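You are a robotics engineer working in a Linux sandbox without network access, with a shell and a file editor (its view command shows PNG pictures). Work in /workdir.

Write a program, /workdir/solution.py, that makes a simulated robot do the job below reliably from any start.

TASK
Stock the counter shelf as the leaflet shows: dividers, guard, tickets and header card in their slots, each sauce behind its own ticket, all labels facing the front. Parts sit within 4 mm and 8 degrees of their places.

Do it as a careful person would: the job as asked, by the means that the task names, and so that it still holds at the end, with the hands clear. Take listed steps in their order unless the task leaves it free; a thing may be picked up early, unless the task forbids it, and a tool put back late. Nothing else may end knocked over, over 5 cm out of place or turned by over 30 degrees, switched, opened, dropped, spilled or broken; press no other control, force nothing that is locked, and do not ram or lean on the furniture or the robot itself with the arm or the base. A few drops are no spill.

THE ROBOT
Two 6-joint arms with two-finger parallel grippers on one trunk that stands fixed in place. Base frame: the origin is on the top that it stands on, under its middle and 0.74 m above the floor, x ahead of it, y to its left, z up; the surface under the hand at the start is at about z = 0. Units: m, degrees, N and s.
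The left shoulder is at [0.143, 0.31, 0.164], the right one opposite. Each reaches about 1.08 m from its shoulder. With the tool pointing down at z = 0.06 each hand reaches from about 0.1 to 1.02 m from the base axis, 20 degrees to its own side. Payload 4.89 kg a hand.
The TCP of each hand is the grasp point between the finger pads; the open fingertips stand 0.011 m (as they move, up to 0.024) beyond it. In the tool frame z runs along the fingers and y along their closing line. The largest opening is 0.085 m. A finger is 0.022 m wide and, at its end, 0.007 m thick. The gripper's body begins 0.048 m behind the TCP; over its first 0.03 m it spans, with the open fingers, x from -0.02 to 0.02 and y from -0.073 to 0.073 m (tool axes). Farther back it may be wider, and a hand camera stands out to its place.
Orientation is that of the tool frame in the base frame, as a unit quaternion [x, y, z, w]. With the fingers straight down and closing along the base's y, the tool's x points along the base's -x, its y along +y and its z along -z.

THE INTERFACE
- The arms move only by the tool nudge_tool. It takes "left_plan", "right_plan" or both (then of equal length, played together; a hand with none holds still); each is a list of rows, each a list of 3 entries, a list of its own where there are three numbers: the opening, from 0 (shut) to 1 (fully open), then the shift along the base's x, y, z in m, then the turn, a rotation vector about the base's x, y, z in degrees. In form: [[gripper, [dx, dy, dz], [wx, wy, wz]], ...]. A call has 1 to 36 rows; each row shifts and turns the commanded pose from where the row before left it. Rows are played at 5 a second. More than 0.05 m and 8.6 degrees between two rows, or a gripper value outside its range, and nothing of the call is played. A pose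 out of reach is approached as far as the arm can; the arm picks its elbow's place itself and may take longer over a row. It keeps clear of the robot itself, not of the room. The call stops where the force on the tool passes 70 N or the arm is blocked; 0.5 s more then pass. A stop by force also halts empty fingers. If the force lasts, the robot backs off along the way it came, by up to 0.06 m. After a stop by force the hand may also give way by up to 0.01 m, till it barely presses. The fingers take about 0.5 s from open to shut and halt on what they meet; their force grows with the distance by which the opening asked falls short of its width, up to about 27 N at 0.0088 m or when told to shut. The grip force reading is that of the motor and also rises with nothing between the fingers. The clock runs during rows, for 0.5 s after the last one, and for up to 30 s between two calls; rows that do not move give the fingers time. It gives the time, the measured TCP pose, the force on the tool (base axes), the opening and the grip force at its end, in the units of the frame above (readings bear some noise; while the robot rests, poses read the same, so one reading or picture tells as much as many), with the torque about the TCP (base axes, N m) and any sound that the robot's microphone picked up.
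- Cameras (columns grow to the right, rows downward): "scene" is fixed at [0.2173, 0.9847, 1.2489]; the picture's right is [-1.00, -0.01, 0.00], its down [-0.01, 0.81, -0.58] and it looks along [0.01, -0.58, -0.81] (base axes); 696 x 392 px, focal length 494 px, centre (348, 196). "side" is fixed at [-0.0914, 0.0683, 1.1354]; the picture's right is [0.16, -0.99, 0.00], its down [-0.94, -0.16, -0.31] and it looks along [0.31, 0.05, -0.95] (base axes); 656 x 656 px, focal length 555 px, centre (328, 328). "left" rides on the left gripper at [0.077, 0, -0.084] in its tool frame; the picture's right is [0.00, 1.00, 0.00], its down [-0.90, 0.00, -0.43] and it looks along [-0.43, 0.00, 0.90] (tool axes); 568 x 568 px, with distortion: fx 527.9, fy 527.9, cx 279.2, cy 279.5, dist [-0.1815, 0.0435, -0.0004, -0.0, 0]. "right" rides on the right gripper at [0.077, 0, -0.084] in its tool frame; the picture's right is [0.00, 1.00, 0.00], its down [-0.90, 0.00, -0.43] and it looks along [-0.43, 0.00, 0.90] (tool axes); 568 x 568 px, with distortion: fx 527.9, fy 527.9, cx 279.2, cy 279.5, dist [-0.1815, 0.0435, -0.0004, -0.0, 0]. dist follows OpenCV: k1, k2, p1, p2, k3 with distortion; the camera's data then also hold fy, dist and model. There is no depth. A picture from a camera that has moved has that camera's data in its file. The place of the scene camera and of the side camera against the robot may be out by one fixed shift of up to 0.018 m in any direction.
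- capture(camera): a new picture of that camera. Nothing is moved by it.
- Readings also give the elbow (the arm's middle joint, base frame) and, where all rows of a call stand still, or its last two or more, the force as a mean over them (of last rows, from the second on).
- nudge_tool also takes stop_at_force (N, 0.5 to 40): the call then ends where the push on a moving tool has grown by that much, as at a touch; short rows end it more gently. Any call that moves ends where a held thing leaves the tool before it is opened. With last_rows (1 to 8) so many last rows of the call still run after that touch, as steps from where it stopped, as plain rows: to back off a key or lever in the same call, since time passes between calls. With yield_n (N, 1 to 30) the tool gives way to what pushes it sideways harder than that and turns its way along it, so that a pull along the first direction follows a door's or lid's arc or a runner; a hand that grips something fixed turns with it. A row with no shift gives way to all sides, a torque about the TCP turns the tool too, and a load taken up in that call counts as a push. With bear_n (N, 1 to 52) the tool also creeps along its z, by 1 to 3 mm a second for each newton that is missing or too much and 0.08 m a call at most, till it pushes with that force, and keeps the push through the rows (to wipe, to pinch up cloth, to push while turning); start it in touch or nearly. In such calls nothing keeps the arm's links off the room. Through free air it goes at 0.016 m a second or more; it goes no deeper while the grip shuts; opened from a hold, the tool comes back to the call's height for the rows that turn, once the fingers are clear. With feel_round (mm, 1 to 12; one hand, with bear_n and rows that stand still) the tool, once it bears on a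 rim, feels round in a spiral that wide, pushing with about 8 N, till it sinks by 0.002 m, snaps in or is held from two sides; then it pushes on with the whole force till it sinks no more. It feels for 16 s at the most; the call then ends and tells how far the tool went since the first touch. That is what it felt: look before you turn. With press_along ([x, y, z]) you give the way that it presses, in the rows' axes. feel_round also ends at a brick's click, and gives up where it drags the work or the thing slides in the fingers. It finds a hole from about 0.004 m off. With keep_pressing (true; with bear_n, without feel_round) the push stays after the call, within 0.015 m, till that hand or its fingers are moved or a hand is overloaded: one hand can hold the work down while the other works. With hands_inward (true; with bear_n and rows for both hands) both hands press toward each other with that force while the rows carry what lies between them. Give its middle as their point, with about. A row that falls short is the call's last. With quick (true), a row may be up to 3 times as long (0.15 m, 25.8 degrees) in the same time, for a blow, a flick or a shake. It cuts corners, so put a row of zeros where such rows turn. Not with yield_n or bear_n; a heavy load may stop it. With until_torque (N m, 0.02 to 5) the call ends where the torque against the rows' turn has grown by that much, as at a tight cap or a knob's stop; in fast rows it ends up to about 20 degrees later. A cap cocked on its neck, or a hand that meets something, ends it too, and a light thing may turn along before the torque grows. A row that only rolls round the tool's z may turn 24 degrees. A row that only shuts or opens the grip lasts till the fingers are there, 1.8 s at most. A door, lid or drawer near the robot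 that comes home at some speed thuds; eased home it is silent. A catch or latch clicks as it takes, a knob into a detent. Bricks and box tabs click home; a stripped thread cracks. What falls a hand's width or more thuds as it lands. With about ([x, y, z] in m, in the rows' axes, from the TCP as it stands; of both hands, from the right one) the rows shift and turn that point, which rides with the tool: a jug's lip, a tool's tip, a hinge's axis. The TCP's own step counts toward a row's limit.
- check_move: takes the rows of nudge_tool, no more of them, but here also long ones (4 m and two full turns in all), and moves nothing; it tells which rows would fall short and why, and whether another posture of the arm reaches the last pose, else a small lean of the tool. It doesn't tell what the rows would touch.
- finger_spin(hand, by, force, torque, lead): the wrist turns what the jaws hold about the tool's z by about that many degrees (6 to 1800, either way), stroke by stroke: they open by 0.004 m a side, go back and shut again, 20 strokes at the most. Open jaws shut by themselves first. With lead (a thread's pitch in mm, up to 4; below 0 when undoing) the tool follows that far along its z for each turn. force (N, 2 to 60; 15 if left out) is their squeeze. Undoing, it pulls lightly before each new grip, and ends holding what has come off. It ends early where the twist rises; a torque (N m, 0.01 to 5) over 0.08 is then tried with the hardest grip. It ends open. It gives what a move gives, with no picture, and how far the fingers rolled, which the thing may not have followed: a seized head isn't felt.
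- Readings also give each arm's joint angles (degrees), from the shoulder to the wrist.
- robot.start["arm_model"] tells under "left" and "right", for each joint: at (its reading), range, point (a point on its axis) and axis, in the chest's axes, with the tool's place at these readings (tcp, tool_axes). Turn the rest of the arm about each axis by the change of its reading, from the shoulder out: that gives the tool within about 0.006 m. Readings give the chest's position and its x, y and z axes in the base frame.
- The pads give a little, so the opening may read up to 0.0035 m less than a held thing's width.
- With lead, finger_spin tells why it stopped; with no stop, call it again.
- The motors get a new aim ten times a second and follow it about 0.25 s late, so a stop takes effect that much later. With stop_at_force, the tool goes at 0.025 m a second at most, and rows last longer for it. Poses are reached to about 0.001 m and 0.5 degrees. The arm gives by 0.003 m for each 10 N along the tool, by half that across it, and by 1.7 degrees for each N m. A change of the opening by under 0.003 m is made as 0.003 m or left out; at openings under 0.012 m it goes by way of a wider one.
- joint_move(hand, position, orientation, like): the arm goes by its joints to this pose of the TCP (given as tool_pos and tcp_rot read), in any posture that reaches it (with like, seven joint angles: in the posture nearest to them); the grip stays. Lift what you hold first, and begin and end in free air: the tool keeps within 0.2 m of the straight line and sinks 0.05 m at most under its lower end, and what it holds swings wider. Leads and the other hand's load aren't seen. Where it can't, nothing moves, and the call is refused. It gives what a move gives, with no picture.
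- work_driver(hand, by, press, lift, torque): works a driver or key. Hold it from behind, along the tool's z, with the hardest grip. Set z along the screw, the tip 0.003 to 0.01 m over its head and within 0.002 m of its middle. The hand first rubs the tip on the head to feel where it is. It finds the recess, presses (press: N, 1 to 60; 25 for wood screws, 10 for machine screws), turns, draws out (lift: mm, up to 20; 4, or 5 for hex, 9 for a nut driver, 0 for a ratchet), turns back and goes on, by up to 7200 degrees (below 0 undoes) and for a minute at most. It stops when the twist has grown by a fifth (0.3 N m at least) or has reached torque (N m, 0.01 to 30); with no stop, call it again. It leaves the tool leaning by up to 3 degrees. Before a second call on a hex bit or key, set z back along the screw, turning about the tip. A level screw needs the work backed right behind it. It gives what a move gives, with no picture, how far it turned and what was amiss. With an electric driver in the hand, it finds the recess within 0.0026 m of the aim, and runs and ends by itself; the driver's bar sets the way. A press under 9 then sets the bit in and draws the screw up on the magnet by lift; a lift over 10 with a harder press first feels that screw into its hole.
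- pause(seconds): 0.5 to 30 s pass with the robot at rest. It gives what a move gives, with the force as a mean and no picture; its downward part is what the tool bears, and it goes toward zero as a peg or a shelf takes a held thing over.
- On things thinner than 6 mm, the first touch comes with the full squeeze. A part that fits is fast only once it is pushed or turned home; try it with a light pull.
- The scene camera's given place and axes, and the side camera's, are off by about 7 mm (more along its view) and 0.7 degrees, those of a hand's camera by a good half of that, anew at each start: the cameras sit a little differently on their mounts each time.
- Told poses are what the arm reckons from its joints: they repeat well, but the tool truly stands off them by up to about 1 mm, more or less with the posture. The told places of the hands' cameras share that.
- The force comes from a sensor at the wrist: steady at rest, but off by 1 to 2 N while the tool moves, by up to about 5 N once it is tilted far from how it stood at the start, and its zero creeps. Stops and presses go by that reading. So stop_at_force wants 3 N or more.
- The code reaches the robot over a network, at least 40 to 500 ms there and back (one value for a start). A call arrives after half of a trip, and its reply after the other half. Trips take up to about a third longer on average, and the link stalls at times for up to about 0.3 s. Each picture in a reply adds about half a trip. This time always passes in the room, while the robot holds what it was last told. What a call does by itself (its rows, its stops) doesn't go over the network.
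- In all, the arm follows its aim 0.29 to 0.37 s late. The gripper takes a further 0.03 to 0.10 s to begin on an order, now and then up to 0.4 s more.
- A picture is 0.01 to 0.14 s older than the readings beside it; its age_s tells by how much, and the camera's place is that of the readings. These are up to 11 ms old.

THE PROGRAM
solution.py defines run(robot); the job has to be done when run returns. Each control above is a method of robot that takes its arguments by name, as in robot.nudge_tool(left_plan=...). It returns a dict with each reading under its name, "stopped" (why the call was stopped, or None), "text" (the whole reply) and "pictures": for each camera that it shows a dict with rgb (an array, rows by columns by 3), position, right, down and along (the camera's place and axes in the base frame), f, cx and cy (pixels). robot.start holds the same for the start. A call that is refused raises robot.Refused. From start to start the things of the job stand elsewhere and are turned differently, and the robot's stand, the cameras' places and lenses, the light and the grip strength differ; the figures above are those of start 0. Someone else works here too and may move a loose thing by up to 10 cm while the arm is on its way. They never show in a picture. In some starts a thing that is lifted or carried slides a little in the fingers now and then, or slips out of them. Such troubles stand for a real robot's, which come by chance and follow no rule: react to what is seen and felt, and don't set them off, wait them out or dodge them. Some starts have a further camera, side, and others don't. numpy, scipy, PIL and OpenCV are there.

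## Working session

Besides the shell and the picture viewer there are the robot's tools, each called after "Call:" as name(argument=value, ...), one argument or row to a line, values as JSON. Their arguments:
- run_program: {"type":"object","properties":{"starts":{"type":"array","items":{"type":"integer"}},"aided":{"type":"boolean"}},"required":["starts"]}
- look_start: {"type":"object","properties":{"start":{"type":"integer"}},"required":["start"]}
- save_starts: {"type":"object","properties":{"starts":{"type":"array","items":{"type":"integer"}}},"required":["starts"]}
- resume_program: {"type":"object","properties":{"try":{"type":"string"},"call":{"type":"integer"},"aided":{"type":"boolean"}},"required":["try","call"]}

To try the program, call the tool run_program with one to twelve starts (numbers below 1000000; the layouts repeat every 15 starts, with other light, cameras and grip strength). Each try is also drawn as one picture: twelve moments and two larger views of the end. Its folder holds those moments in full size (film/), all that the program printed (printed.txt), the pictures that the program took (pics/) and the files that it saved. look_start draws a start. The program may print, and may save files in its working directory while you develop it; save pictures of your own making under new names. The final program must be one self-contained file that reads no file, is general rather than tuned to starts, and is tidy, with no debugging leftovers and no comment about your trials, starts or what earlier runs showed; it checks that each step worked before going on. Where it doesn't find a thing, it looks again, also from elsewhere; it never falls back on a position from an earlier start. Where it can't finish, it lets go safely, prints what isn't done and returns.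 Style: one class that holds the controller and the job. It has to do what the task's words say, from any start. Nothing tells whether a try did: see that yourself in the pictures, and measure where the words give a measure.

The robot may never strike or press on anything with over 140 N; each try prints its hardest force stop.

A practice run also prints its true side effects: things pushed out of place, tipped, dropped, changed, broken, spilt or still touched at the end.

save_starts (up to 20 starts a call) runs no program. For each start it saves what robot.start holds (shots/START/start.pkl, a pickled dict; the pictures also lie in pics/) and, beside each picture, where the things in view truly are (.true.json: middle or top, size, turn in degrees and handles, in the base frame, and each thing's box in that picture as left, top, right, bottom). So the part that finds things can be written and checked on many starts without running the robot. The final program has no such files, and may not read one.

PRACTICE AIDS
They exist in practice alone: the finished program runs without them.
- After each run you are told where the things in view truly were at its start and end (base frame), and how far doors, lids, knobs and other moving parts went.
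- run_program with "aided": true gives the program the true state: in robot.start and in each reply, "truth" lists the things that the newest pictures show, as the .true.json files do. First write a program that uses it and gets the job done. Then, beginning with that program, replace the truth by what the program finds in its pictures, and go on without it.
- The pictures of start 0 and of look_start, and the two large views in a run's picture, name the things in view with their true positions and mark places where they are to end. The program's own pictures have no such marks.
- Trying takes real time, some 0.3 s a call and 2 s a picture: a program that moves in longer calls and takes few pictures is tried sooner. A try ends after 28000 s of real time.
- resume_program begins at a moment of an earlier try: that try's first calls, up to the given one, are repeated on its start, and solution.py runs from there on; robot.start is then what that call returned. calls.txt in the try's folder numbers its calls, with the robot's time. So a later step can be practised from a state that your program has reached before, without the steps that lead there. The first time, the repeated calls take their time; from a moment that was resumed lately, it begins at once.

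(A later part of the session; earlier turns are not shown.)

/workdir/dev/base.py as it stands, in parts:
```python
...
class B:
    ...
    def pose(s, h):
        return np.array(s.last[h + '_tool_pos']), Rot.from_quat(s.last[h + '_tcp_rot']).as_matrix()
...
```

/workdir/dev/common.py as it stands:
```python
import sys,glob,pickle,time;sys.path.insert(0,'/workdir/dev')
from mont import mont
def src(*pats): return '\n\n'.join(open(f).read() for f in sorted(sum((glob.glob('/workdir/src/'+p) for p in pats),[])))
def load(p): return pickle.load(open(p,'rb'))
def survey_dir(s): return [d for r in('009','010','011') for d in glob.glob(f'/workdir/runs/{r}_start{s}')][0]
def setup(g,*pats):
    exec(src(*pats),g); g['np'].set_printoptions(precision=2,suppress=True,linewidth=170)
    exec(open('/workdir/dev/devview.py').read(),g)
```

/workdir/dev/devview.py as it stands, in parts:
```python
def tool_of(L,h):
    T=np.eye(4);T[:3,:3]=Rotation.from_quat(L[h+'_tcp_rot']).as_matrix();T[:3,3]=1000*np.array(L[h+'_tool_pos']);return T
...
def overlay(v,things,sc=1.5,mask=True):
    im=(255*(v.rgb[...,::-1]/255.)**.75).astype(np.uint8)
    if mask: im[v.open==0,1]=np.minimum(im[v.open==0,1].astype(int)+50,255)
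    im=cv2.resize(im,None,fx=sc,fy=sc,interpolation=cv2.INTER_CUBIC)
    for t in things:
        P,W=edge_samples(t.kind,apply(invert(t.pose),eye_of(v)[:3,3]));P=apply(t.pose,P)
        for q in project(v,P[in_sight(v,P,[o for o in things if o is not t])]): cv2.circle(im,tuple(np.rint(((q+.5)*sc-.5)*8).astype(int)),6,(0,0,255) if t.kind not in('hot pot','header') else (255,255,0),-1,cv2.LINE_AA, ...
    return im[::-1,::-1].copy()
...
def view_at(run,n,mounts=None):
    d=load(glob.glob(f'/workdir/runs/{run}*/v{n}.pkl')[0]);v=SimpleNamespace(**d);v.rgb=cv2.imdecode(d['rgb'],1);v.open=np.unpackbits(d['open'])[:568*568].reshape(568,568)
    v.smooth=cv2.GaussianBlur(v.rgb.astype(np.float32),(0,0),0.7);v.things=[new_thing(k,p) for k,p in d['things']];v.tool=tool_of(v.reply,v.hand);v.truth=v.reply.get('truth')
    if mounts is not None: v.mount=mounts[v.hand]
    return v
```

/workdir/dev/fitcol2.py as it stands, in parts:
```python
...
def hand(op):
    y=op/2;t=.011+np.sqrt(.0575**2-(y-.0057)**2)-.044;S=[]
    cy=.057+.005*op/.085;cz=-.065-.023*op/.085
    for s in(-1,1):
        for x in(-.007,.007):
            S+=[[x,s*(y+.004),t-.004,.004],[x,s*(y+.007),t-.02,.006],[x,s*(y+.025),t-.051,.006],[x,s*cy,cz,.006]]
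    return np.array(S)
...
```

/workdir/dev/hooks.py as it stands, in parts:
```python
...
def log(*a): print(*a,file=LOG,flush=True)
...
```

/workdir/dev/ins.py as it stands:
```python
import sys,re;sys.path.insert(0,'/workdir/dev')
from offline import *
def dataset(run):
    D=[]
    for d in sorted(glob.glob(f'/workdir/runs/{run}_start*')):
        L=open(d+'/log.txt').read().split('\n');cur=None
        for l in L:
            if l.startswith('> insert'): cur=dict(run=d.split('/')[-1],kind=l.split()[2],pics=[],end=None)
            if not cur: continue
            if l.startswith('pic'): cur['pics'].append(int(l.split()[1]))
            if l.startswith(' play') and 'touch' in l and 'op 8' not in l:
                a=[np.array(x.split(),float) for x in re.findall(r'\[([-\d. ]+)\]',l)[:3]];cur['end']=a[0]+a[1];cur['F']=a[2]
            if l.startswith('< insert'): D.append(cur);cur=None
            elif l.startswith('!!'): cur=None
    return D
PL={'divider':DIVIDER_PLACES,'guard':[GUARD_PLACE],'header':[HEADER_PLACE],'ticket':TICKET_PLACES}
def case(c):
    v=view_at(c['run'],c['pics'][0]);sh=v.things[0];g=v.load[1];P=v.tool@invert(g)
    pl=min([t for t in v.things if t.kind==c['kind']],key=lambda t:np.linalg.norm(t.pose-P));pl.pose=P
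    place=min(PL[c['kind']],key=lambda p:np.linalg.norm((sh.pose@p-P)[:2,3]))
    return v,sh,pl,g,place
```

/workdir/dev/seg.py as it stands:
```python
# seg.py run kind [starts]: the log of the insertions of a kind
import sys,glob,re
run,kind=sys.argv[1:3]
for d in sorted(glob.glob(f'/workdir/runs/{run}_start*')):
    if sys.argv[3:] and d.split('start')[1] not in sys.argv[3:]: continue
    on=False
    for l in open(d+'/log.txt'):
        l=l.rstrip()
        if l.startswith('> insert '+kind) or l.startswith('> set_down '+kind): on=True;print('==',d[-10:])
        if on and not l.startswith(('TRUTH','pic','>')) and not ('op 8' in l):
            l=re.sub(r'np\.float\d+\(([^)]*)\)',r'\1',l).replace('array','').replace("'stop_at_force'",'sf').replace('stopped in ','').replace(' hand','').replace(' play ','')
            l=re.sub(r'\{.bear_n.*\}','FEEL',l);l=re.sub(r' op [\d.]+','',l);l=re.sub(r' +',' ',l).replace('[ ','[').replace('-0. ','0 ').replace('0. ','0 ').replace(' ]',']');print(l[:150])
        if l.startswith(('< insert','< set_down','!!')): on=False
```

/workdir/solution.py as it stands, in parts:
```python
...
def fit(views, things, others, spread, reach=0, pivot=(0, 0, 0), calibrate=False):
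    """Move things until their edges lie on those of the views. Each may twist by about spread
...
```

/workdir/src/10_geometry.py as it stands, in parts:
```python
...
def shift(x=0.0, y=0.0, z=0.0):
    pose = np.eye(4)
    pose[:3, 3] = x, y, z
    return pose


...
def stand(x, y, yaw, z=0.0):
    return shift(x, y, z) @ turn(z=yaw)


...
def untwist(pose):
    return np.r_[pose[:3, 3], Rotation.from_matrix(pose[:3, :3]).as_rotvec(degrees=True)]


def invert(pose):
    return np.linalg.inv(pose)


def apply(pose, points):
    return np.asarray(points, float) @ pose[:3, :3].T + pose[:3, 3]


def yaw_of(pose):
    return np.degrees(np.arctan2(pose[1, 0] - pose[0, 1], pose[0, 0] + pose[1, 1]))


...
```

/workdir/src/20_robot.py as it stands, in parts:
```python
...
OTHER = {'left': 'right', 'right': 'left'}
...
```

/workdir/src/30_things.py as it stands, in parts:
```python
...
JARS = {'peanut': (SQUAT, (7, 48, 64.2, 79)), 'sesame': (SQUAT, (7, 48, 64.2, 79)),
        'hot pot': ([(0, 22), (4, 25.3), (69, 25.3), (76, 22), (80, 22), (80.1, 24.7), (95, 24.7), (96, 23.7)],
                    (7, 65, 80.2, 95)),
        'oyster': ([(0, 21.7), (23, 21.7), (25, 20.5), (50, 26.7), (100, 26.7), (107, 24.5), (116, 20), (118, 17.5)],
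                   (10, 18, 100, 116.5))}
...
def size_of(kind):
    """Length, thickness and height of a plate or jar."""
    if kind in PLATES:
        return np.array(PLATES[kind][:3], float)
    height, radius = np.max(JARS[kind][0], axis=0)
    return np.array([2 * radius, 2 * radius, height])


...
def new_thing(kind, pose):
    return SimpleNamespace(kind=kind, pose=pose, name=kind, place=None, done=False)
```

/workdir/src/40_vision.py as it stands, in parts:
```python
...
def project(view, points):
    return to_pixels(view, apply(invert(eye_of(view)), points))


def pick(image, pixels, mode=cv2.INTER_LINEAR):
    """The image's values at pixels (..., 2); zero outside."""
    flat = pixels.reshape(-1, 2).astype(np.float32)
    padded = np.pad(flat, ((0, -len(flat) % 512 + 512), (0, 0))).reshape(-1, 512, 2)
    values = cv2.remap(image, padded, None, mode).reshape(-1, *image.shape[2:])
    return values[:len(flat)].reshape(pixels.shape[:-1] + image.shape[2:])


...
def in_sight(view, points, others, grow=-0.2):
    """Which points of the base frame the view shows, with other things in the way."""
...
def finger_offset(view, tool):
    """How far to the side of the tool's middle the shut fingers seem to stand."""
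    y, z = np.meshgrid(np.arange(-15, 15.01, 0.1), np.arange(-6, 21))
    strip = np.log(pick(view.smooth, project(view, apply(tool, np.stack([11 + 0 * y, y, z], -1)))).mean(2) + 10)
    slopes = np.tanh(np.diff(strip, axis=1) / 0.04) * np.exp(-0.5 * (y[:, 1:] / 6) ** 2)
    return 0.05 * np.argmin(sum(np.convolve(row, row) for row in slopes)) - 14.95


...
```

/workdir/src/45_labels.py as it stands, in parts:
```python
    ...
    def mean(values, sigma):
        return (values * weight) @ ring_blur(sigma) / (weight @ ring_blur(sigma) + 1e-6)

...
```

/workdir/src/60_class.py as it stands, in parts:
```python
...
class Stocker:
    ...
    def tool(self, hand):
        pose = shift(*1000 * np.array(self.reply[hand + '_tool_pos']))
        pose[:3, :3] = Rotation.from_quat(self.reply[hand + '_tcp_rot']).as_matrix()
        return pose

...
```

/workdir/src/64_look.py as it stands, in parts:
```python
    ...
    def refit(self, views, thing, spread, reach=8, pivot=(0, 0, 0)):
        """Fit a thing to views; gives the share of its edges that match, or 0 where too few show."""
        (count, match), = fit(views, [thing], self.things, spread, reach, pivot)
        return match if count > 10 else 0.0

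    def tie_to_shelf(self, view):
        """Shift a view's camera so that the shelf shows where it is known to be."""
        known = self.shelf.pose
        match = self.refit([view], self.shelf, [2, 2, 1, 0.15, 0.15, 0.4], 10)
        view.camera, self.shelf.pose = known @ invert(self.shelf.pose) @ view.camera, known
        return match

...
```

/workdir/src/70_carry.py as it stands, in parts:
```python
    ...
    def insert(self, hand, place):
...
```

View /tmp/m.png

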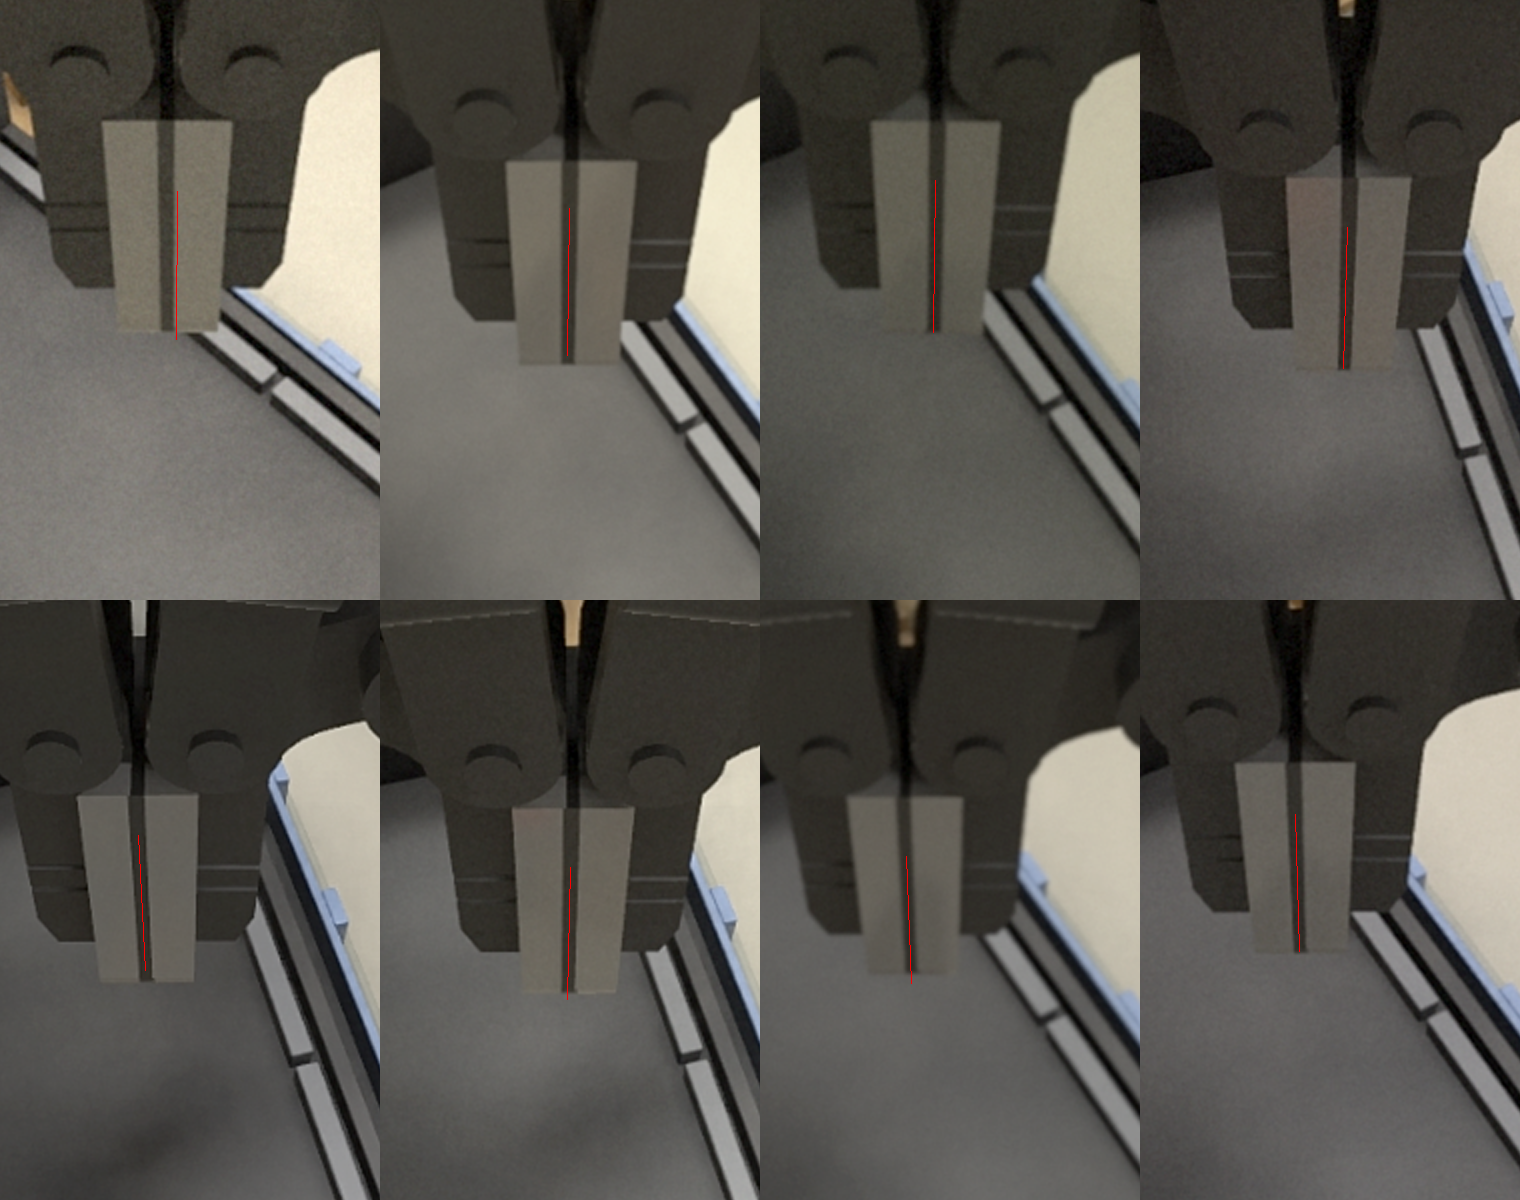

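```bash
cd /workdir; cat > /tmp/a.py <<'E'
exec(open('/workdir/dev/ins.py').read())
D=dataset('018')+dataset('017');R={}
for c in D:
    if c['end'] is None: continue
    out=[];ex=''
    for mode in range(4):
        v,sh,pl,g,place=case(c);piv=place[:3,3]+[0,0,10]
        if mode:
            fo=finger_offset(v,v.tool);pl.pose=v.tool@shift(y=fo)@invert(g)
            if mode>=2:
                b=pl.pose.copy();(n,m),=fit([v],[pl],v.things,[0,.7,0,[0,0,0,1][mode],0,.5],6,(g[0,3],0,size_of(pl.kind)[2]-15));d=untwist(invert(b)@pl.pose)
                if mode==3: ex=f'fo {fo:.1f} n{n} m{m:.2f} {d[[1,3,5]]}'
            g=invert(pl.pose)@v.tool
        (n,m),=fit([v],[sh],v.things,[2,2,3,0,0,.4],10,piv)
        G=sh.pose@place;T=v.tool.copy();T[:3,3]=c['end'];out.append((invert(G)@T@invert(g)@shift(g[0,3],0,5))[1,3])
    R.setdefault(c['kind'],[]).append(out)
    print(c['run'][9:],c['kind'],v.hand[0],c['pics'][0],np.round(out,1),ex)
for k,r in R.items(): print(k,np.mean(r,0),np.std(r,0))
E
python3 /tmp/a.py
```

```text
10 divider r 38 [-2.8 -0.3 -0.2 -0.2] fo 2.6 n64 m0.85 [ 0.04 -0.06 -0.15]
10 divider r 42 [-2.3  0.6  0.7  0.8] fo 2.7 n64 m0.95 [ 0.16  0.11 -0.15]
10 divider r 46 [-2.7  0.1  0.2  0.3] fo 2.8 n64 m0.86 [ 0.18  0.14 -0.07]
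10 header r 50 [-2.4 -1.1 -0.8 -0.8] fo 1.2 n16 m1.00 [ 0.03 -0.03 -0.17]
10 guard r 54 [2.2 1.3 1.3 1.3] fo 0.9 n13 m0.92 [-0.    0.01 -0.04]
10 ticket r 62 [2.2 1.4 1.4 1.3] fo 0.8 n45 m1.00 [-0.11  0.04 -0.03]
11 divider r 32 [-1.2  0.3  0.5  0.6] fo 1.6 n77 m0.88 [0.25 0.18 0.05]
11 header r 39 [-0.6 -0.  -0.  -0. ] fo 0.6 n14 m0.57 [ 0.01 -0.02  0.03]
11 guard r 43 [0.6 0.4 0.4 0.4] fo 0.2 n12 m0.87 [ 0.02 -0.01  0.  ]
11 ticket l 47 [2.  1.6 1.5 1.5] fo -0.5 n41 m0.86 [-0.06  0.11  0.  ]
11 ticket r 59 [0.  0.6 0.4 0.4] fo 0.6 n56 m0.91 [-0.22 -0.16 -0.02]
12 divider r 32 [-0.6  0.1  0.1  0.1] fo 0.8 n66 m0.70 [ 0.04  0.03 -0.11]
12 divider r 36 [-0.9 -0.  -0.1  0. ] fo 0.9 n66 m0.90 [ 0.1   0.14 -0.17]
12 divider r 40 [-0.6  0.2  0.3  0.3] fo 0.8 n66 m0.88 [ 0.14  0.1  -0.21]
12 header r 44 [-0.  -0.7 -0.6 -0.7] fo -0.6 n14 m1.00 [ 0.01 -0.02 -0.16]
14 divider r 32 [ 0.8 -0.6 -0.7 -0.7] fo 1.4 n24 m0.83 [-0.12 -0.11 -0.04]
14 divider r 38 [-0.6  0.3  0.5  0.4] fo 0.9 n78 m0.86 [ 0.11 -0.11 -0.1 ]
14 divider r 42 [-0.8 -0.1  0.1  0.1] fo 0.7 n79 m0.80 [ 0.1  -0.15 -0.12]
14 header r 46 [ 2.3  0.1 -0.2 -0.2] fo 2.2 n26 m0.93 [-0.35 -0.12  0.14]
14 guard l 50 [-0.9  0.2  0.2  0.2] fo 1.0 n17 m1.00 [ 0.09 -0.01  0.24]
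14 ticket r 65 [1.2 1.  0.7 0.4] fo -0.2 n56 m0.93 [-0.52 -0.64  0.05]
2 divider r 32 [-1.3  0.5  0.7  0.7] fo -1.8 n23 m0.84 [ 0.11 -0.04  0.02]
2 divider r 36 [-0.3  0.   0.  -0.1] fo 0.3 n83 m0.63 [-0.11 -0.16 -0.09]
2 divider r 40 [-1.6 -3.5 -4.2 -3.7] fo -1.9 n66 m0.51 [-0.14  0.77 -0.06]
2 ticket r 46 [0.9 0.8 1.1 1. ] fo 0.3 n56 m0.95 [-0.16 -0.11 -0.02]
2 ticket r 63 [0.9 0.9 0.7 0.7] fo 0.0 n55 m0.91 [-0.24 -0.25 -0.09]
2 ticket r 71 [-1.7  0.7  0.8  0.9] fo -2.4 n53 m0.90 [ 0.14  0.36 -0.11]
4 divider r 32 [ 1.2 -0.5 -0.4 -0.3] fo -1.6 n98 m0.72 [ 0.15  0.09 -0.17]
4 divider r 36 [2.1 0.8 0.9 0.9] fo -1.3 n93 m0.96 [ 0.09  0.03 -0.19]
4 divider r 40 [-0.7 -1.2 -1.3 -1.1] fo 0.5 n36 m0.92 [ 0.05  0.19 -0.09]
4 header r 44 [4.4 5.3 6.2 5.9] fo 1.3 n35 m0.67 [ 0.59 -0.21 -0.16]
4 guard r 48 [1.7 1.  1.  1. ] fo -0.7 n23 m0.74 [-0.12 -0.22  0.13]
4 ticket l 52 [-0.1  0.6  1.7  1.7] fo 0.8 n53 m0.85 [ 0.99 -0.73 -0.21]
4 ticket r 56 [1.4 1.6 1.6 0.4] fo -0.2 n42 m0.77 [-1.22  0.23 -0.31]
4 ticket r 60 [1.5 0.9 0.9 1. ] fo -0.6 n54 m0.82 [0.07 0.14 0.05]
4 ticket r 66 [0.9 1.2 1.  0.9] fo -0.2 n55 m0.83 [-0.25 -0.23  0.06]
8 divider r 32 [1.  0.1 0.2 0.3] fo 0.9 n34 m0.69 [0.15 0.19 0.  ]
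8 divider r 36 [0.8 0.3 0.2 0.1] fo -0.5 n84 m0.94 [-0.2  -0.1  -0.17]
8 divider r 40 [-0.2 -0.4 -0.5 -0.5] fo -0.2 n83 m0.94 [-0.11  0.03 -0.14]
8 header r 44 [ 0.4 -0.  -0.3  1.4] fo -0.5 n33 m0.94 [ 1.58  1.4  -0.13]
8 guard r 48 [1.6 0.7 0.7 0.8] fo 1.0 n25 m0.71 [ 0.03 -0.66 -0.01]
8 ticket l 52 [-0.7  0.3  1.3  1.4] fo 1.0 n40 m0.49 [ 1.01  0.13 -0.21]
8 ticket l 58 [0.5 1.  0.9 0.8] fo 0.5 n54 m0.86 [-0.23 -0.19 -0.05]
8 ticket l 62 [1.4 1.9 1.8 1.6] fo 0.6 n54 m0.72 [-0.38 -0.36 -0.09]
9 divider r 32 [-0.9 -0.   0.1  0. ] fo -0.9 n18 m1.00 [ 0.03 -0.18  0.09]
9 divider r 36 [ 1.6 -0.3 -0.4 -0.5] fo -1.9 n77 m0.67 [-0.15 -0.1  -0.03]
9 divider r 40 [ 1.5 -0.5 -0.5 -0.2] fo -1.9 n64 m0.69 [ 0.31  0.56 -0.15]
9 header r 44 [-3.  -0.4 -0.4 -0.4] fo -2.5 n28 m0.94 [ 0.01 -0.1  -0.04]
9 guard r 48 [0.7 0.2 0.2 0.2] fo -0.4 n22 m0.95 [-0.07  0.14  0.14]
divider [-0.39 -0.17 -0.18 -0.12] [1.35 0.84 1.   0.91]
header [0.16 0.46 0.56 0.75] [2.37 2.02 2.3  2.22]
guard [1.   0.64 0.62 0.64] [1.01 0.42 0.42 0.42]
ticket [0.74 1.04 1.12 0.99] [1.02 0.43 0.41 0.43]
```

```bash
cd /workdir; grep -rh -i "check_move" runs/00*/calls.txt | head -3 | cut -c1-200; grep -rhi -E "row|reach" runs/00[3-8]*/printed.txt | cut -c1-260 | awk '!s[substr($0,1,25)]++' | head -12; ls runs/00[3-8]*/ | head -60 | tr '\n' ' '; grep -h "grasp change" -B1 runs/018*/log.txt | grep refit | awk '{print $3,$4,$5,$6,$7,$8,$9,$10,$11}' | grep -E "divider|header" | tr -s ' ' | tr '\n' ';'
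```

```text
2 3.0 s check_move
3 3.5 s check_move
4 3.9 s check_move
STOPPED stopped in row 1 (right hand): the arm was blocked (arm near the robot's body); the commanded pose is now the measured one
right [ 0.4 -0.3  0.1] every row is in reach
{'stopped': None, 'every row is in reach': '', 'pictures': {}}
60 0.28 right [ 0.2   -0.178  0.04 ] every row is in reach
60 0.25 right [ 0.185 -0.203  0.04 ] every row is in reach
60 0.23 right [ 0.175 -0.221  0.04 ] right hand would fall short: row 2 (row 2: the arm would meet the robot's body; short by 0.015 m and 0.0 degrees; no clear posture reaches the last pose from here; it does with the tool turned by [0.0, -15.0, 0.0] degrees a
60 0.21 right [ 0.165 -0.238  0.04 ] right hand would fall short: row 2 (row 2: the arm would meet the robot's body; short by 0.049 m and 0.0 degrees; no clear posture reaches the last pose from here; it does with the tool turned by [0.0, -15.0, 0.0] degrees a
60 0.19 right [ 0.155 -0.255  0.04 ] right hand would fall short: row 2 (row 2: the arm would meet the robot's body; short by 0.078 m and 0.0 degrees; no clear posture reaches the last pose from here; it does with the tool turned by [0.0, -15.0, 0.0] degrees a
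60 0.17 right [ 0.145 -0.273  0.04 ] right hand would fall short: row 2 (row 2: the arm would meet the robot's body; short by 0.101 m and 0.0 degrees; no clear posture reaches the last pose from here; it does with the tool turned by [-11.0, -11.0, 0.0] degrees
25 0.28 right [ 0.314 -0.302  0.04 ] every row is in reach
25 0.25 right [ 0.287 -0.314  0.04 ] every row is in reach
25 0.23 right [ 0.268 -0.323  0.04 ] right hand would fall short: row 2 (row 2: the arm would meet the robot's body; short by 0.009 m and 0.0 degrees; no clear posture reaches the last pose from here; it does with the tool turned by [0.0, -15.0, 0.0] degrees a
runs/003_start0/: a0.pkl a0.png a1.pkl a1.png a10.pkl a10.png a11.pkl a11.png a12.pkl a12.png a13.pkl a13.png a2.pkl a2.png a3.pkl a3.png a4.pkl a4.png a5.pkl a5.png a6.pkl a6.png a7.pkl a7.png a8.pkl a8.png a9.pkl a9.png calls.txt film film.png pics printed.txt solution.py  runs/004_start0/: b0.pkl b0.png b1.pkl b1.png b10.pkl b10.png b11.pkl b11.png b12.pkl b12.png b13.pkl b13.png b14.pkl b14.png b15.pkl b15.png b16.pkl b16.png b17.pkl b17.png b18.pkl b18.png b19.pkl divider 0.84 [ 1. 0. -0.87 -0. -0.44 -0.;divider 0.78 [ 0.4 -0. -1.59 -0. -0.05 -0.;divider 0.78 [ 1.27 0. -1.42 0. -0.46 0.;header 0.73 [-1.55 0. 2.01 0. 0.18 -0. ];divider 0.92 [ 0.46 -0. -0.85 -0. -0.1 -0.;header 0.72 [-0.94 0. -4.52 0. 0.22 -0. ];divider 0.89 [-1.63 -0. 0.29 -0. -0.19 -0. ];divider 0.84 [ 0.64 0. -0.32 0. -0.38 0.;divider 0.89 [ 0.44 0. -0.08 0. -0.37 0.;header 0.84 [ 0.63 0. 0.96 0. 0.3 -0.;divider 0.69 [-0.67 -0. 0.98 -0. -0.22 0. ];divider 0.75 [ 1.25 -0. 0.91 -0. -2.63 -0.;divider 0.9 [ 0.44 -0. -0.32 -0. -0.2 -0.;divider 0.94 [ 0.7 0. -0.77 0. -0.36 0.;header 0.69 [ 0.42 -0. -4.08 -0. -0.49 0.;divider 0.91 [ 0.4 -0. -0.29 -0. -0.11 -0.;divider 0.95 [-1.35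 -0. 0.25 -0. -0.15 -0. ];divider 0.94 [-1.85 -0. 0.56 -0. 0. 0. ];divider 0.81 [ 0.24 -0. 1.12 -0. 0.01 0.;divider 0.98 [-0.58 -0. 0.46 -0. -0.05 0. ];divider 0.95 [-0.21 -0. -0.22 -0. 0.02 0. ];header 0.92 [ 0.24 -0. 0.02 -0. -0.12 0.;divider 0.79 [ 0.05 -0. 0.5 -0. -0.13 0.;divider 0.81 [-1.32 -0. 0.2 -0. -0.08 0. ];divider 0.86 [-1.15 -0. -0.16 -0. 0.06 0. ];header 0.88 [ 2.42 -0. 0.09 0. 0.15 -0.;divider 0.92 [-1.77 0. 0.07 0. 0.01 -0. ];divider 0.71 [-1.61 -0. 1.06 -0. 0.07 0. ];divider 0.66 [-2. -0. -1.01 -0. -0.28 0. ];header 0.64 [ 1.19 0. 2.19 0. -0. -0.;
```

```bash
cd /workdir; cat > /tmp/a.py <<'E'
import sys;sys.path.insert(0,'/workdir/dev')
from offline import *
rows=[]
for run in ['017_start1']+[f'018_start{s}' for s in (2,4,8,9,10,11,12,14)]:
    V=[view_at(run,n) for n in range(20,33)];w=V[-1]
    L=open(glob.glob(f'/workdir/runs/{run}/log.txt')[0]).read();n=[int(x) for x in __import__('re').findall(r'refit \[([\d, ]+)\] rack',L)[0].split(',')]
    v=view_at(run,n[0]-1);lf=v.things[3];(c,m),=fit([v],[lf],v.things,[4,1,2,.5,0,1],10)
    x,z=np.meshgrid(np.arange(70,200,.7),np.arange(110,30,-.7));a=pick(v.smooth,project(v,apply(lf.pose,np.stack([x,0*x,z],-1))))
    ims=[cv2.resize(a,(160,100))]
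    RV=[view_at(run,k) for k in n];T=[t for t in view_at(run,n[-1]+1).things if t.kind=='ticket']
    for r in RV[1:3]+RV[3:]:
        for t in T:
            x,z=np.meshgrid(np.linspace(-30,30,90),np.linspace(42,0,100));ims.append(pick(r.smooth,project(r,apply(t.pose,np.stack([x,0*x-.8,z],-1)))))
    rows.append(np.pad(np.hstack(ims),((0,4),(0,1240-sum(i.shape[1] for i in ims)),(0,0))));print(run,n,round(m,2),c,[round(yaw_of(r.camera)) for r in RV])
cv2.imwrite('/tmp/m.png',np.vstack(rows)[...,::-1].astype(np.uint8))
E
python3 /tmp/a.py
```

```text
017_start1 [21, 22, 23, 24] 0.95 252 [18, 108, -162, -74]
018_start2 [23, 24, 25, 26] 0.89 247 [-1, 88, 179, -91]
018_start4 [23, 24, 25, 26] 0.88 245 [-10, 82, 170, -102]
018_start8 [23, 24, 25, 26] 0.92 243 [-3, 87, 178, -93]
018_start9 [23, 24, 25, 26] 0.71 237 [-4, 88, 178, -92]
018_start10 [29, 30, 31, 32] 0.55 253 [-12, 63, 168, -102]
018_start11 [23, 24, 25, 26] 0.92 246 [-1, 89, 179, -119]
018_start12 [23, 24, 25, 26] 0.72 249 [-14, 75, 166, -135]
018_start14 [23, 24, 25, 26] 0.76 250 [25, 115, -155, -64]
```

View /tmp/m.png

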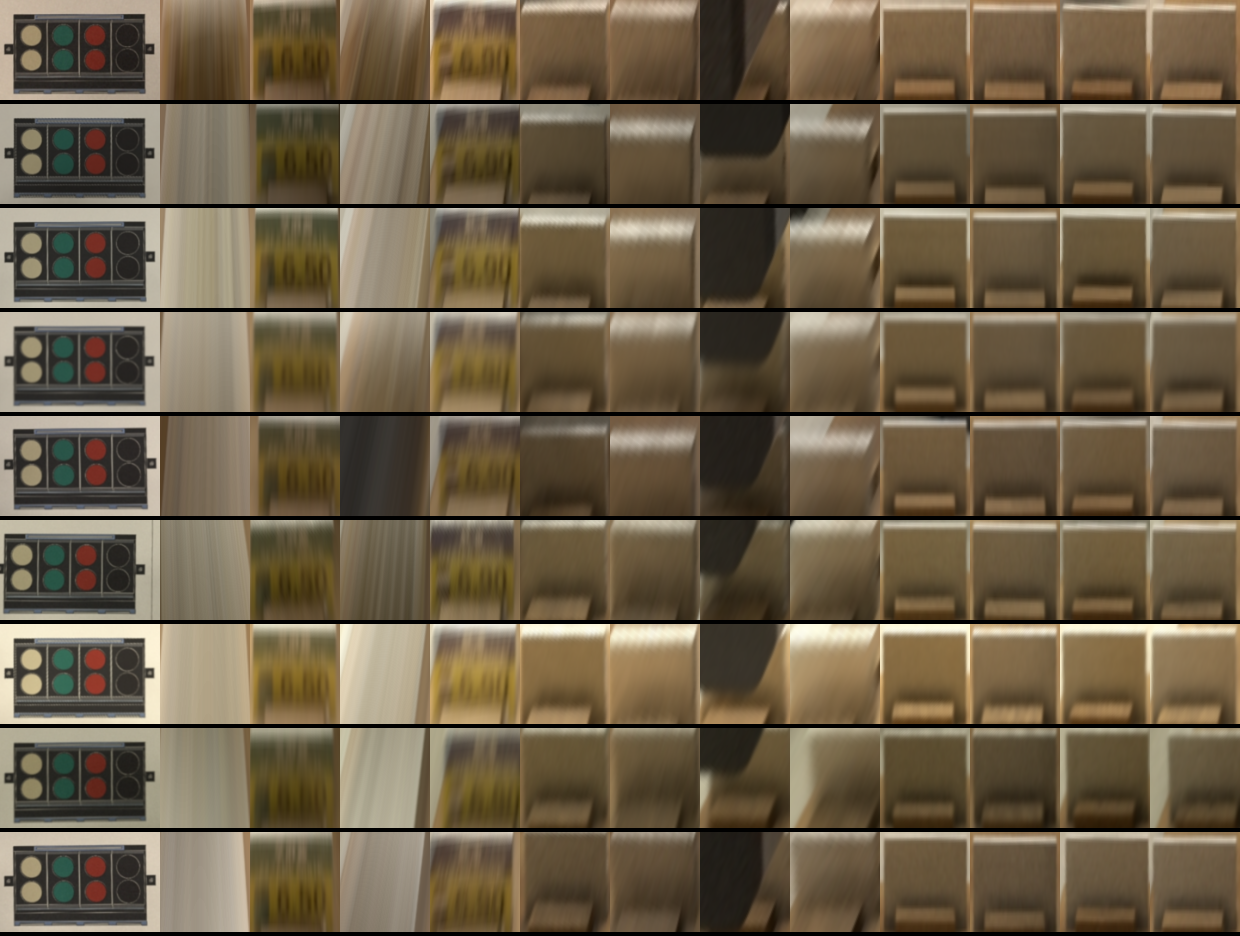

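```bash
cd /workdir; cat > /tmp/a.py <<'E'
import sys,re;sys.path.insert(0,'/workdir/dev')
from offline import *
R={}
for d in sorted(glob.glob('/workdir/runs/018_start*')):
    L=open(d+'/log.txt').read();run=d.split('/')[-1];o=run[4:]+' '
    for kind,n in re.findall(r'> set_down (.*)\npic (\d+)',L):
        out=[]
        for mode in range(3):
            v=view_at(run,n);sh=v.things[0];g=v.load[1];P=v.tool@invert(g);j=min([t for t in v.things if t.kind==kind],key=lambda t:np.linalg.norm(t.pose-P))
            c=apply(j.pose,[0,0,size_of(kind)[2]/2]);T=[1000*np.array(x['centre']) for x in v.truth if kind in x['name'] and 'ticket' not in x['name']];T=[t for t in T if np.linalg.norm(t-c)<20]
            if not T: break
            true=np.array([np.round((sh.pose[0,3]-38.6)/50)*50+38.6,np.round(sh.pose[1,3]/10)*10,0])
            fit([v],[sh],v.things,[1,1,.3,0,0,.3] if mode<2 else [2,2,3,0,0,.3],8)
            if mode: (cnt,m),=fit([v],[j],v.things,[1.5,1.5,1.5,2,2,0] if mode==1 else [2,2,3,1,1,0],30,(0,0,g[2,3]))
            out.append(apply(j.pose,[0,0,size_of(kind)[2]/2])-sh.pose[:3,3]-(T[0]-true))
        if out: R.setdefault(kind,[]).append(out);o+=f'{kind[:3]}{n}{np.round(out[1],0)}'.replace('.','').replace('-0','0').replace('  ',' ')+f'{m:.1f} '
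    print(o)
for k,r in R.items(): print(k,len(r),np.sqrt(np.mean(np.square(r),0)).round(1).tolist())
E
python3 /tmp/a.py;python3 dev/seg.py 018 hot 9 | head -12
```

```text
start0 
start10 oys68[ 2 -1 2]0.7 hot74[0 1 -1]0.6 hot77[0 -1 0]0.7 ses80[ 0 -3 1]0.7 ses83[0 1 0]0.8 pea86[1 4 1]0.7 pea89[1 1 1]0.6 
start11 oys63[ 1 -1 3]0.6 hot69[1 0 2]0.7 hot72[1 0 0]0.7 ses75[-1 0 0]0.8 ses78[2 0 2]0.7 pea81[0 0 1]0.8 pea84[0 0 2]0.6 
start12 pea69[1 1 1]0.5 pea72[0 0 1]0.6 
start14 oys80[2 0 3]0.6 hot86[1 0 0]0.7 hot89[-1 0 0]0.7 ses92[-1 0 -1]0.8 ses95[0 1 1]0.7 pea98[0 0 1]0.7 pea101[0 0 0]0.8 
start2 oys75[ 2 0 3]0.7 hot81[-1 0 1]0.7 hot84[ 0 3 0]0.7 ses87[ 0 -1 0]0.8 ses90[0 1 1]0.7 pea93[0 0 0]0.7 pea96[0 0 0]0.8 
start4 oys73[-1 0 3]0.7 hot76[ 1 -2 1]0.7 hot79[ 0 -1 0]0.7 ses82[-1 -2 0]0.9 ses85[ 2 1 0]0.8 pea88[0 0 1]0.7 pea91[2 0 0]0.8 
start7 
start8 oys71[-2 0 2]0.8 hot74[-1 0 0]0.6 hot77[1 0 1]0.7 ses80[0 0 0]0.9 ses83[2 0 2]0.6 pea86[1 0 1]0.6 pea89[0 0 1]0.7 
start9 oys61[-2 0 2]0.7 hot64[ 2 -1 8]0.5 hot68[1 1 0]0.6 ses71[1 0 1]0.6 ses74[ 1 -4 1]0.8 pea77[0 0 0]0.6 pea80[1 1 1]0.7 
oyster 7 [[0.8, 1.2, 0.6], [1.8, 0.5, 2.7], [1.9, 0.4, 3.0]]
hot pot 14 [[0.8, 1.3, 2.2], [0.8, 1.1, 2.2], [0.7, 0.6, 0.9]]
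sesame 14 [[1.0, 1.4, 0.6], [1.0, 1.5, 0.9], [1.0, 0.8, 0.9]]
peanut 16 [[1.1, 1.0, 0.9], [0.7, 1.1, 0.9], [0.8, 0.9, 1.5]]
== 018_start9
 refit [64] shelf 0.48 [0.32 -0.64 0.04 0 0 0.02]
 refit [64] hot pot 0.56 [1.46 0.41 0.34 0.32 -0.4 0]
l n2 t737 [364.4 -66.6 203.2] err [-0.5 0.5 0.5] [-0.11 0.25 -0.3] F [-1.2 1.1 -0.9] T [-0.14, -0.17, 0.01] {sf: 5}
l n10 t740 [364.4 -66.6 158.2] err [-0.1 0.1 0.6] [-0.11 0.25 -0.3] F [-1.1 0.3 -1.4] T [-0.01, -0.16, 0.03] {sf: 5}
l n11 t742 [364.4 -66.6 142.2] err [0 0 14.] [0.03 0.33 -0.29] F [-1.3 0.8 -1.1] T [-0.09, -0.18, 0.02] {sf: 4} row 5 (left): touch
!! the hot pot does not come to stand
== 018_start9
 refit [68] shelf 0.7 [0.25 0.66 0.08 0 0 0.06]
 refit [68] hot pot 0.69 [-0.76 0.57 1.09 0.16 0.49 0]
l n2 t780 [307.7 -67.6 202.4] err [-0.1 0.7 -0.1] [-0.19 0.32 0.07] F [-0.5 -0.1 -1.3] T [0.02, -0.09, 0.03] {sf: 5}
l n10 t783 [307.7 -67.6 157.4] err [-0.1 0.1 -0.5] [-0.19 0.32 0.07] F [-0.2 -0.3 -1.9] T [0.05, -0.04, 0.03] {sf: 5}
```

```bash
cd /workdir; cat > /tmp/a.py <<'E'
import sys,re;sys.path.insert(0,'/workdir/dev')
from offline import *
I=[]
for run,n in (('018_start14',80),('018_start11',63),('018_start14',81)):
    v=view_at(run,n);sh=v.things[0];fit([v],[sh],v.things,[2,2,3,0,0,.3],8)
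    true=np.array([338.6,np.round(sh.pose[1,3]/10)*10,0]);x=[x for x in v.truth if 'oyster sauce b' in x['name']][0];print(x)
    j=new_thing('oyster',stand(*(1000*np.array(x['centre'])-true+sh.pose[:3,3])[:2],0,1000*x['centre'][2]-59+sh.pose[2,3]))
    I.append(overlay(v,[j],2,False)[50:850,300:850])
cv2.imwrite('/tmp/m.png',np.hstack(I))
E
python3 /tmp/a.py
```

```text
{'name': 'small oyster sauce bottle', 'centre': [0.365, -0.045, 0.169], 'size': [0.054, 0.054, 0.118], 'yaw': -90.0, 'tilt': 0, 'foot_top_z': [0.11, 0.228]}
{'name': 'small oyster sauce bottle', 'centre': [0.368, -0.092, 0.168], 'size': [0.054, 0.054, 0.118], 'yaw': -91.0, 'tilt': 0, 'foot_top_z': [0.109, 0.227]}
{'name': 'small oyster sauce bottle', 'centre': [0.365, -0.044, 0.109], 'size': [0.054, 0.054, 0.118], 'yaw': -90.0, 'tilt': 0, 'foot_top_z': [0.05, 0.168]}
```

View /tmp/m.png

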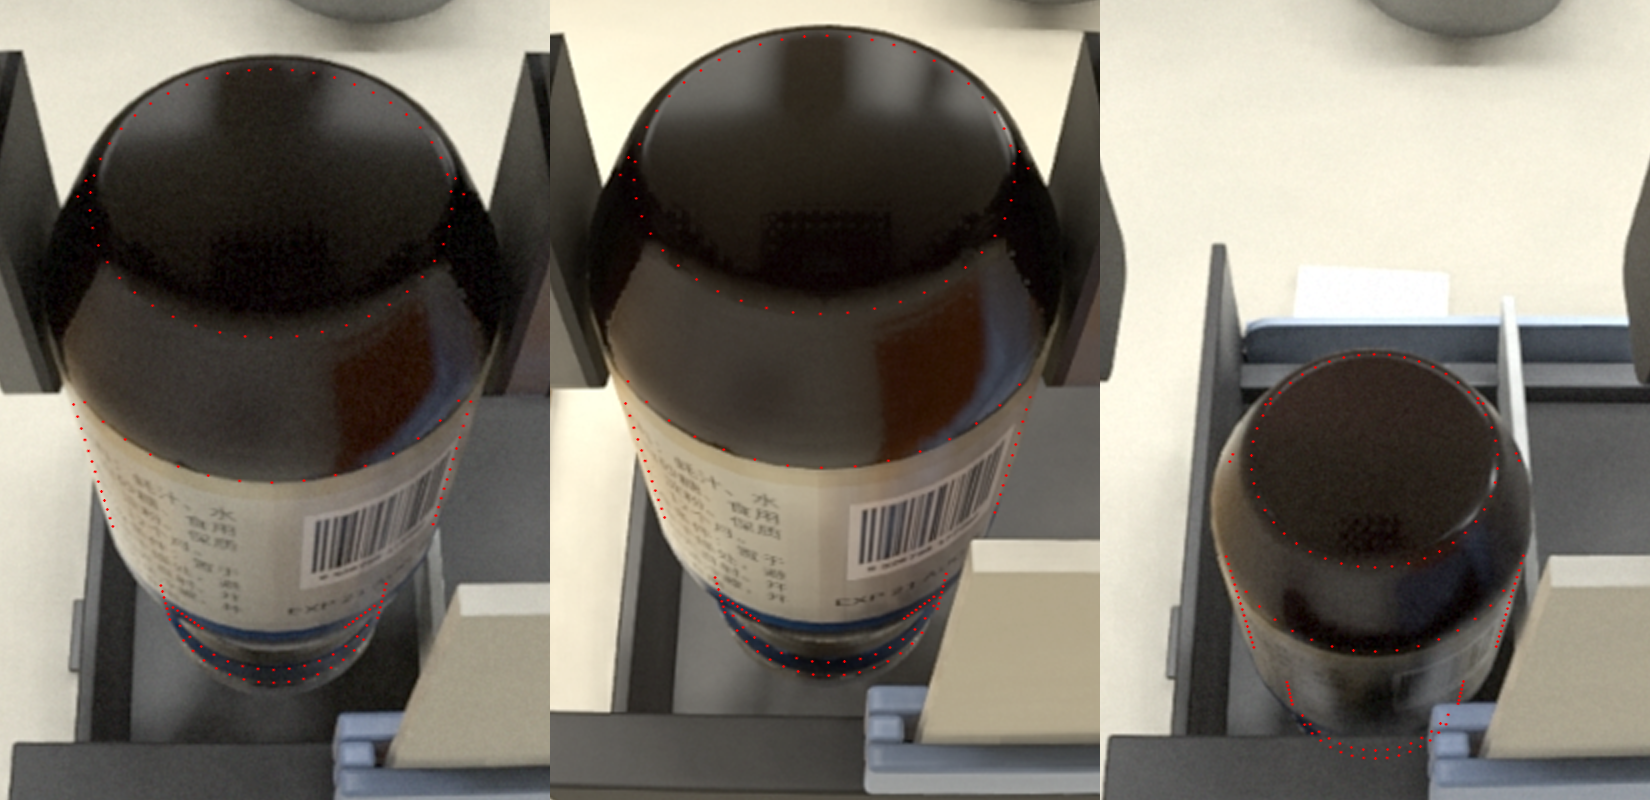

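```bash
cd /workdir; cat > /tmp/a.py <<'E'
import sys,re;sys.path.insert(0,'/workdir/dev')
from offline import *
C=[]
for d in sorted(glob.glob('/workdir/runs/018_start*')):
    L=open(d+'/log.txt').read();run=d.split('/')[-1]
    for kind,n in re.findall(r'> set_down (oyster)\npic (\d+)',L):
        for k in (0,1):
            v=view_at(run,int(n)+k);sh=v.things[0]
            j=min([t for t in v.things if t.kind==kind],key=lambda t:np.linalg.norm((t.pose-v.tool)[:2,3]))
            c=apply(j.pose,[0,0,59]);T=[1000*np.array(x['centre']) for x in v.truth if kind in x['name'] and 'ticket' not in x['name']];T=[t for t in T if np.linalg.norm(t-c)<20]
            if not T: continue
            true=np.array([np.round((sh.pose[0,3]-38.6)/50)*50+38.6,np.round(sh.pose[1,3]/10)*10,0]);fit([v],[sh],v.things,[2,2,3,0,0,.3],8)
            C.append((k,v,j,j.pose.copy(),T[0]-true+sh.pose[:3,3]))
for z,r,rings in ((116.5,19.4,(10,18,100)),(117.5,20.5,(10,18,100)),(117.5,20.5,(50,100)),(117.5,19.8,(50,100)),(117,21,(50,100)),(117.8,20,(10,50,100))):
    JARS['oyster']=([(0,21.7),(23,21.7),(25,20.5),(50,26.7),(100,26.7),(107,24.5),(z,r),(118,r-1)],rings+(z,));R=[[],[]];M=[]
    for k,v,j,p,t in C:
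        j.pose=p.copy();(n,m),=fit([v],[j],v.things,[2,2,3,1,1,0],30,(0,0,98));R[k].append(apply(j.pose,[0,0,59])-t);M.append(m)
    print(z,r,rings,[np.mean(x,0).round(1) for x in R],[np.sqrt(np.mean(np.square(x),0)).round(1) for x in R],round(np.mean(M),2))
E
python3 /tmp/a.py
```

```text
116.5 19.4 (10, 18, 100) [array([ 0.5, -0.2,  2.8]), array([ 0.3, -0.6,  3.8])] [array([1.8, 0.4, 2.9]), array([1.5, 0.9, 4.2])] 0.71
117.5 20.5 (10, 18, 100) [array([ 0.6, -0.3,  0.3]), array([ 0.4, -0.6,  0.8])] [array([1.3, 0.5, 0.5]), array([1.2, 0.9, 1.1])] 0.72
117.5 20.5 (50, 100) [array([ 0.4, -0.3,  0.2]), array([ 0.2, -0.6,  0.8])] [array([1.2, 0.5, 0.4]), array([1.3, 0.9, 1.1])] 0.71
117.5 19.8 (50, 100) [array([ 0.4, -0.3,  1. ]), array([ 0.2, -0.7,  2. ])] [array([1.3, 0.5, 1.1]), array([1.5, 0.9, 2.6])] 0.71
117 21 (50, 100) [array([ 0. , -0.4,  0.2]), array([ 0.5, -0.7,  0.6])] [array([1. , 0.5, 0.4]), array([1.4, 1. , 1.5])] 0.66
117.8 20 (10, 50, 100) [array([ 0.4, -0.4,  0.4]), array([ 0.7, -0.5,  1.6])] [array([1.2, 0.5, 0.6]), array([1.3, 0.9, 2. ])] 0.68
```

```bash
cd /workdir; cat > /tmp/a.py <<'E'
exec(open('/workdir/dev/ins.py').read())
D=[c for c in dataset('018')+dataset('017') if c['kind']=='ticket'];I=[];R={}
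for c in D:
    v=view_at(c['run'],c['pics'][1]);S=Stocker(SimpleNamespace(start=dict(v.reply)));S.things=v.things;S.fixture={'shelf':v.things[0]};S.tie_to_shelf(v)
    w=tool_of(v.reply,OTHER[v.hand]);t=min([t for t in v.things if t.kind=='ticket'],key=lambda t:np.linalg.norm((t.pose-w)[:3,3]));m=S.refit([v],t,[4,0,4,0,4,0],40,(0,0,40))
    name=min([x for x in v.truth if 'ticket' in x['name']],key=lambda x:np.linalg.norm(1000*np.array(x['centre'])-t.pose[:3,3]))['name']
    x,z=np.meshgrid(np.linspace(-30,30,150),np.linspace(42,-2,110));I.append(pick(v.smooth,project(v,apply(t.pose,np.stack([x,0*x-.8,z],-1)))))
    f=[]
    for zs in (np.arange(31,38),np.arange(13,26)):
        P=apply(t.pose,[(x,-.8,z) for x in range(-24,25,2) for z in zs]);P=P[in_sight(v,P,[])];f.append(np.log(np.median(pick(v.smooth,project(v,P)),0)+8))
    R.setdefault(name,[]).append(f[0]-f[1])
for k,r in R.items(): print(k,len(r),np.mean(r,0),np.std(r,0))
I+=[0*I[0]]*(-len(I)%6);cv2.imwrite('/tmp/m.png',np.vstack([np.hstack(I[k:k+6]) for k in range(0,len(I),6)])[...,::-1].astype(np.uint8))
E
python3 /tmp/a.py; python3 - <<'E'
import json,glob
for s in range(15):
    T=json.load(open(glob.glob(f'/workdir/shots/{s}/pics/*scene.true.json')[0]));T=T if isinstance(T,list) else T.get('things',T)
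    print(s,[(t['name'][:4],round(t['centre'][0]*1000),round(t['centre'][1]*1000),t['yaw']) for t in T if 'ticket' in t['name']])
E
```

```text
oyster sauce price ticket 5 [-0.85 -0.62  0.54] [0.06 0.04 0.08]
peanut butter price ticket 4 [-0.35 -0.65 -0.07] [0.03 0.03 0.03]
sesame paste price ticket 4 [-0.74 -0.28  0.37] [0.09 0.03 0.1 ]
hot pot dip price ticket 4 [-0.21 -0.75 -0.08] [0.02 0.06 0.1 ]
0 [('pean', 88, -216, -82.0), ('sesa', 149, -208, -82.0), ('hot ', 77, -139, -82.0), ('oyst', 139, -130, -82.0)]
1 [('pean', 198, -376, -73.0), ('sesa', 257, -358, -73.0), ('hot ', 175, -302, -73.0), ('oyst', 234, -283, -73.0)]
2 [('pean', 70, -212, -91.0), ('sesa', 132, -213, -91.0), ('hot ', 72, -134, -91.0), ('oyst', 134, -135, -91.0)]
3 [('pean', 220, -226, -106.0), ('sesa', 280, -243, -106.0), ('hot ', 242, -151, -106.0), ('oyst', 302, -168, -106.0)]
4 [('pean', 152, -213, -100.0), ('sesa', 213, -224, -100.0), ('hot ', 166, -136, -100.0), ('oyst', 227, -147, -100.0)]
5 [('pean', 200, -438, -70.0), ('sesa', 258, -416, -70.0), ('hot ', 173, -364, -70.0), ('oyst', 231, -343, -70.0)]
6 [('pean', 156, -371, -86.0), ('sesa', 217, -366, -86.0), ('hot ', 150, -293, -86.0), ('oyst', 212, -288, -86.0)]
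7 [('pean', 219, -421, -104.0), ('sesa', 279, -436, -104.0), ('hot ', 239, -345, -104.0), ('oyst', 299, -360, -104.0)]
8 [('pean', 192, -373, -94.0), ('sesa', 254, -376, -94.0), ('hot ', 197, -295, -94.0), ('oyst', 259, -299, -94.0)]
9 [('pean', 177, -374, -93.0), ('sesa', 239, -377, -93.0), ('hot ', 182, -296, -93.0), ('oyst', 244, -300, -93.0)]
10 [('pean', 197, -422, -103.0), ('sesa', 258, -436, -103.0), ('hot ', 214, -346, -103.0), ('oyst', 275, -360, -103.0)]
11 [('pean', 215, -305, -90.0), ('sesa', 277, -306, -90.0), ('hot ', 215, -227, -90.0), ('oyst', 277, -228, -90.0)]
12 [('pean', 219, -360, -105.0), ('sesa', 279, -375, -105.0), ('hot ', 239, -284, -105.0), ('oyst', 299, -300, -105.0)]
13 [('pean', 179, -451, -86.0), ('sesa', 241, -447, -86.0), ('hot ', 174, -373, -86.0), ('oyst', 236, -369, -86.0)]
14 [('pean', 216, -352, -65.0), ('sesa', 272, -325, -65.0), ('hot ', 183, -281, -65.0), ('oyst', 239, -255, -65.0)]
```

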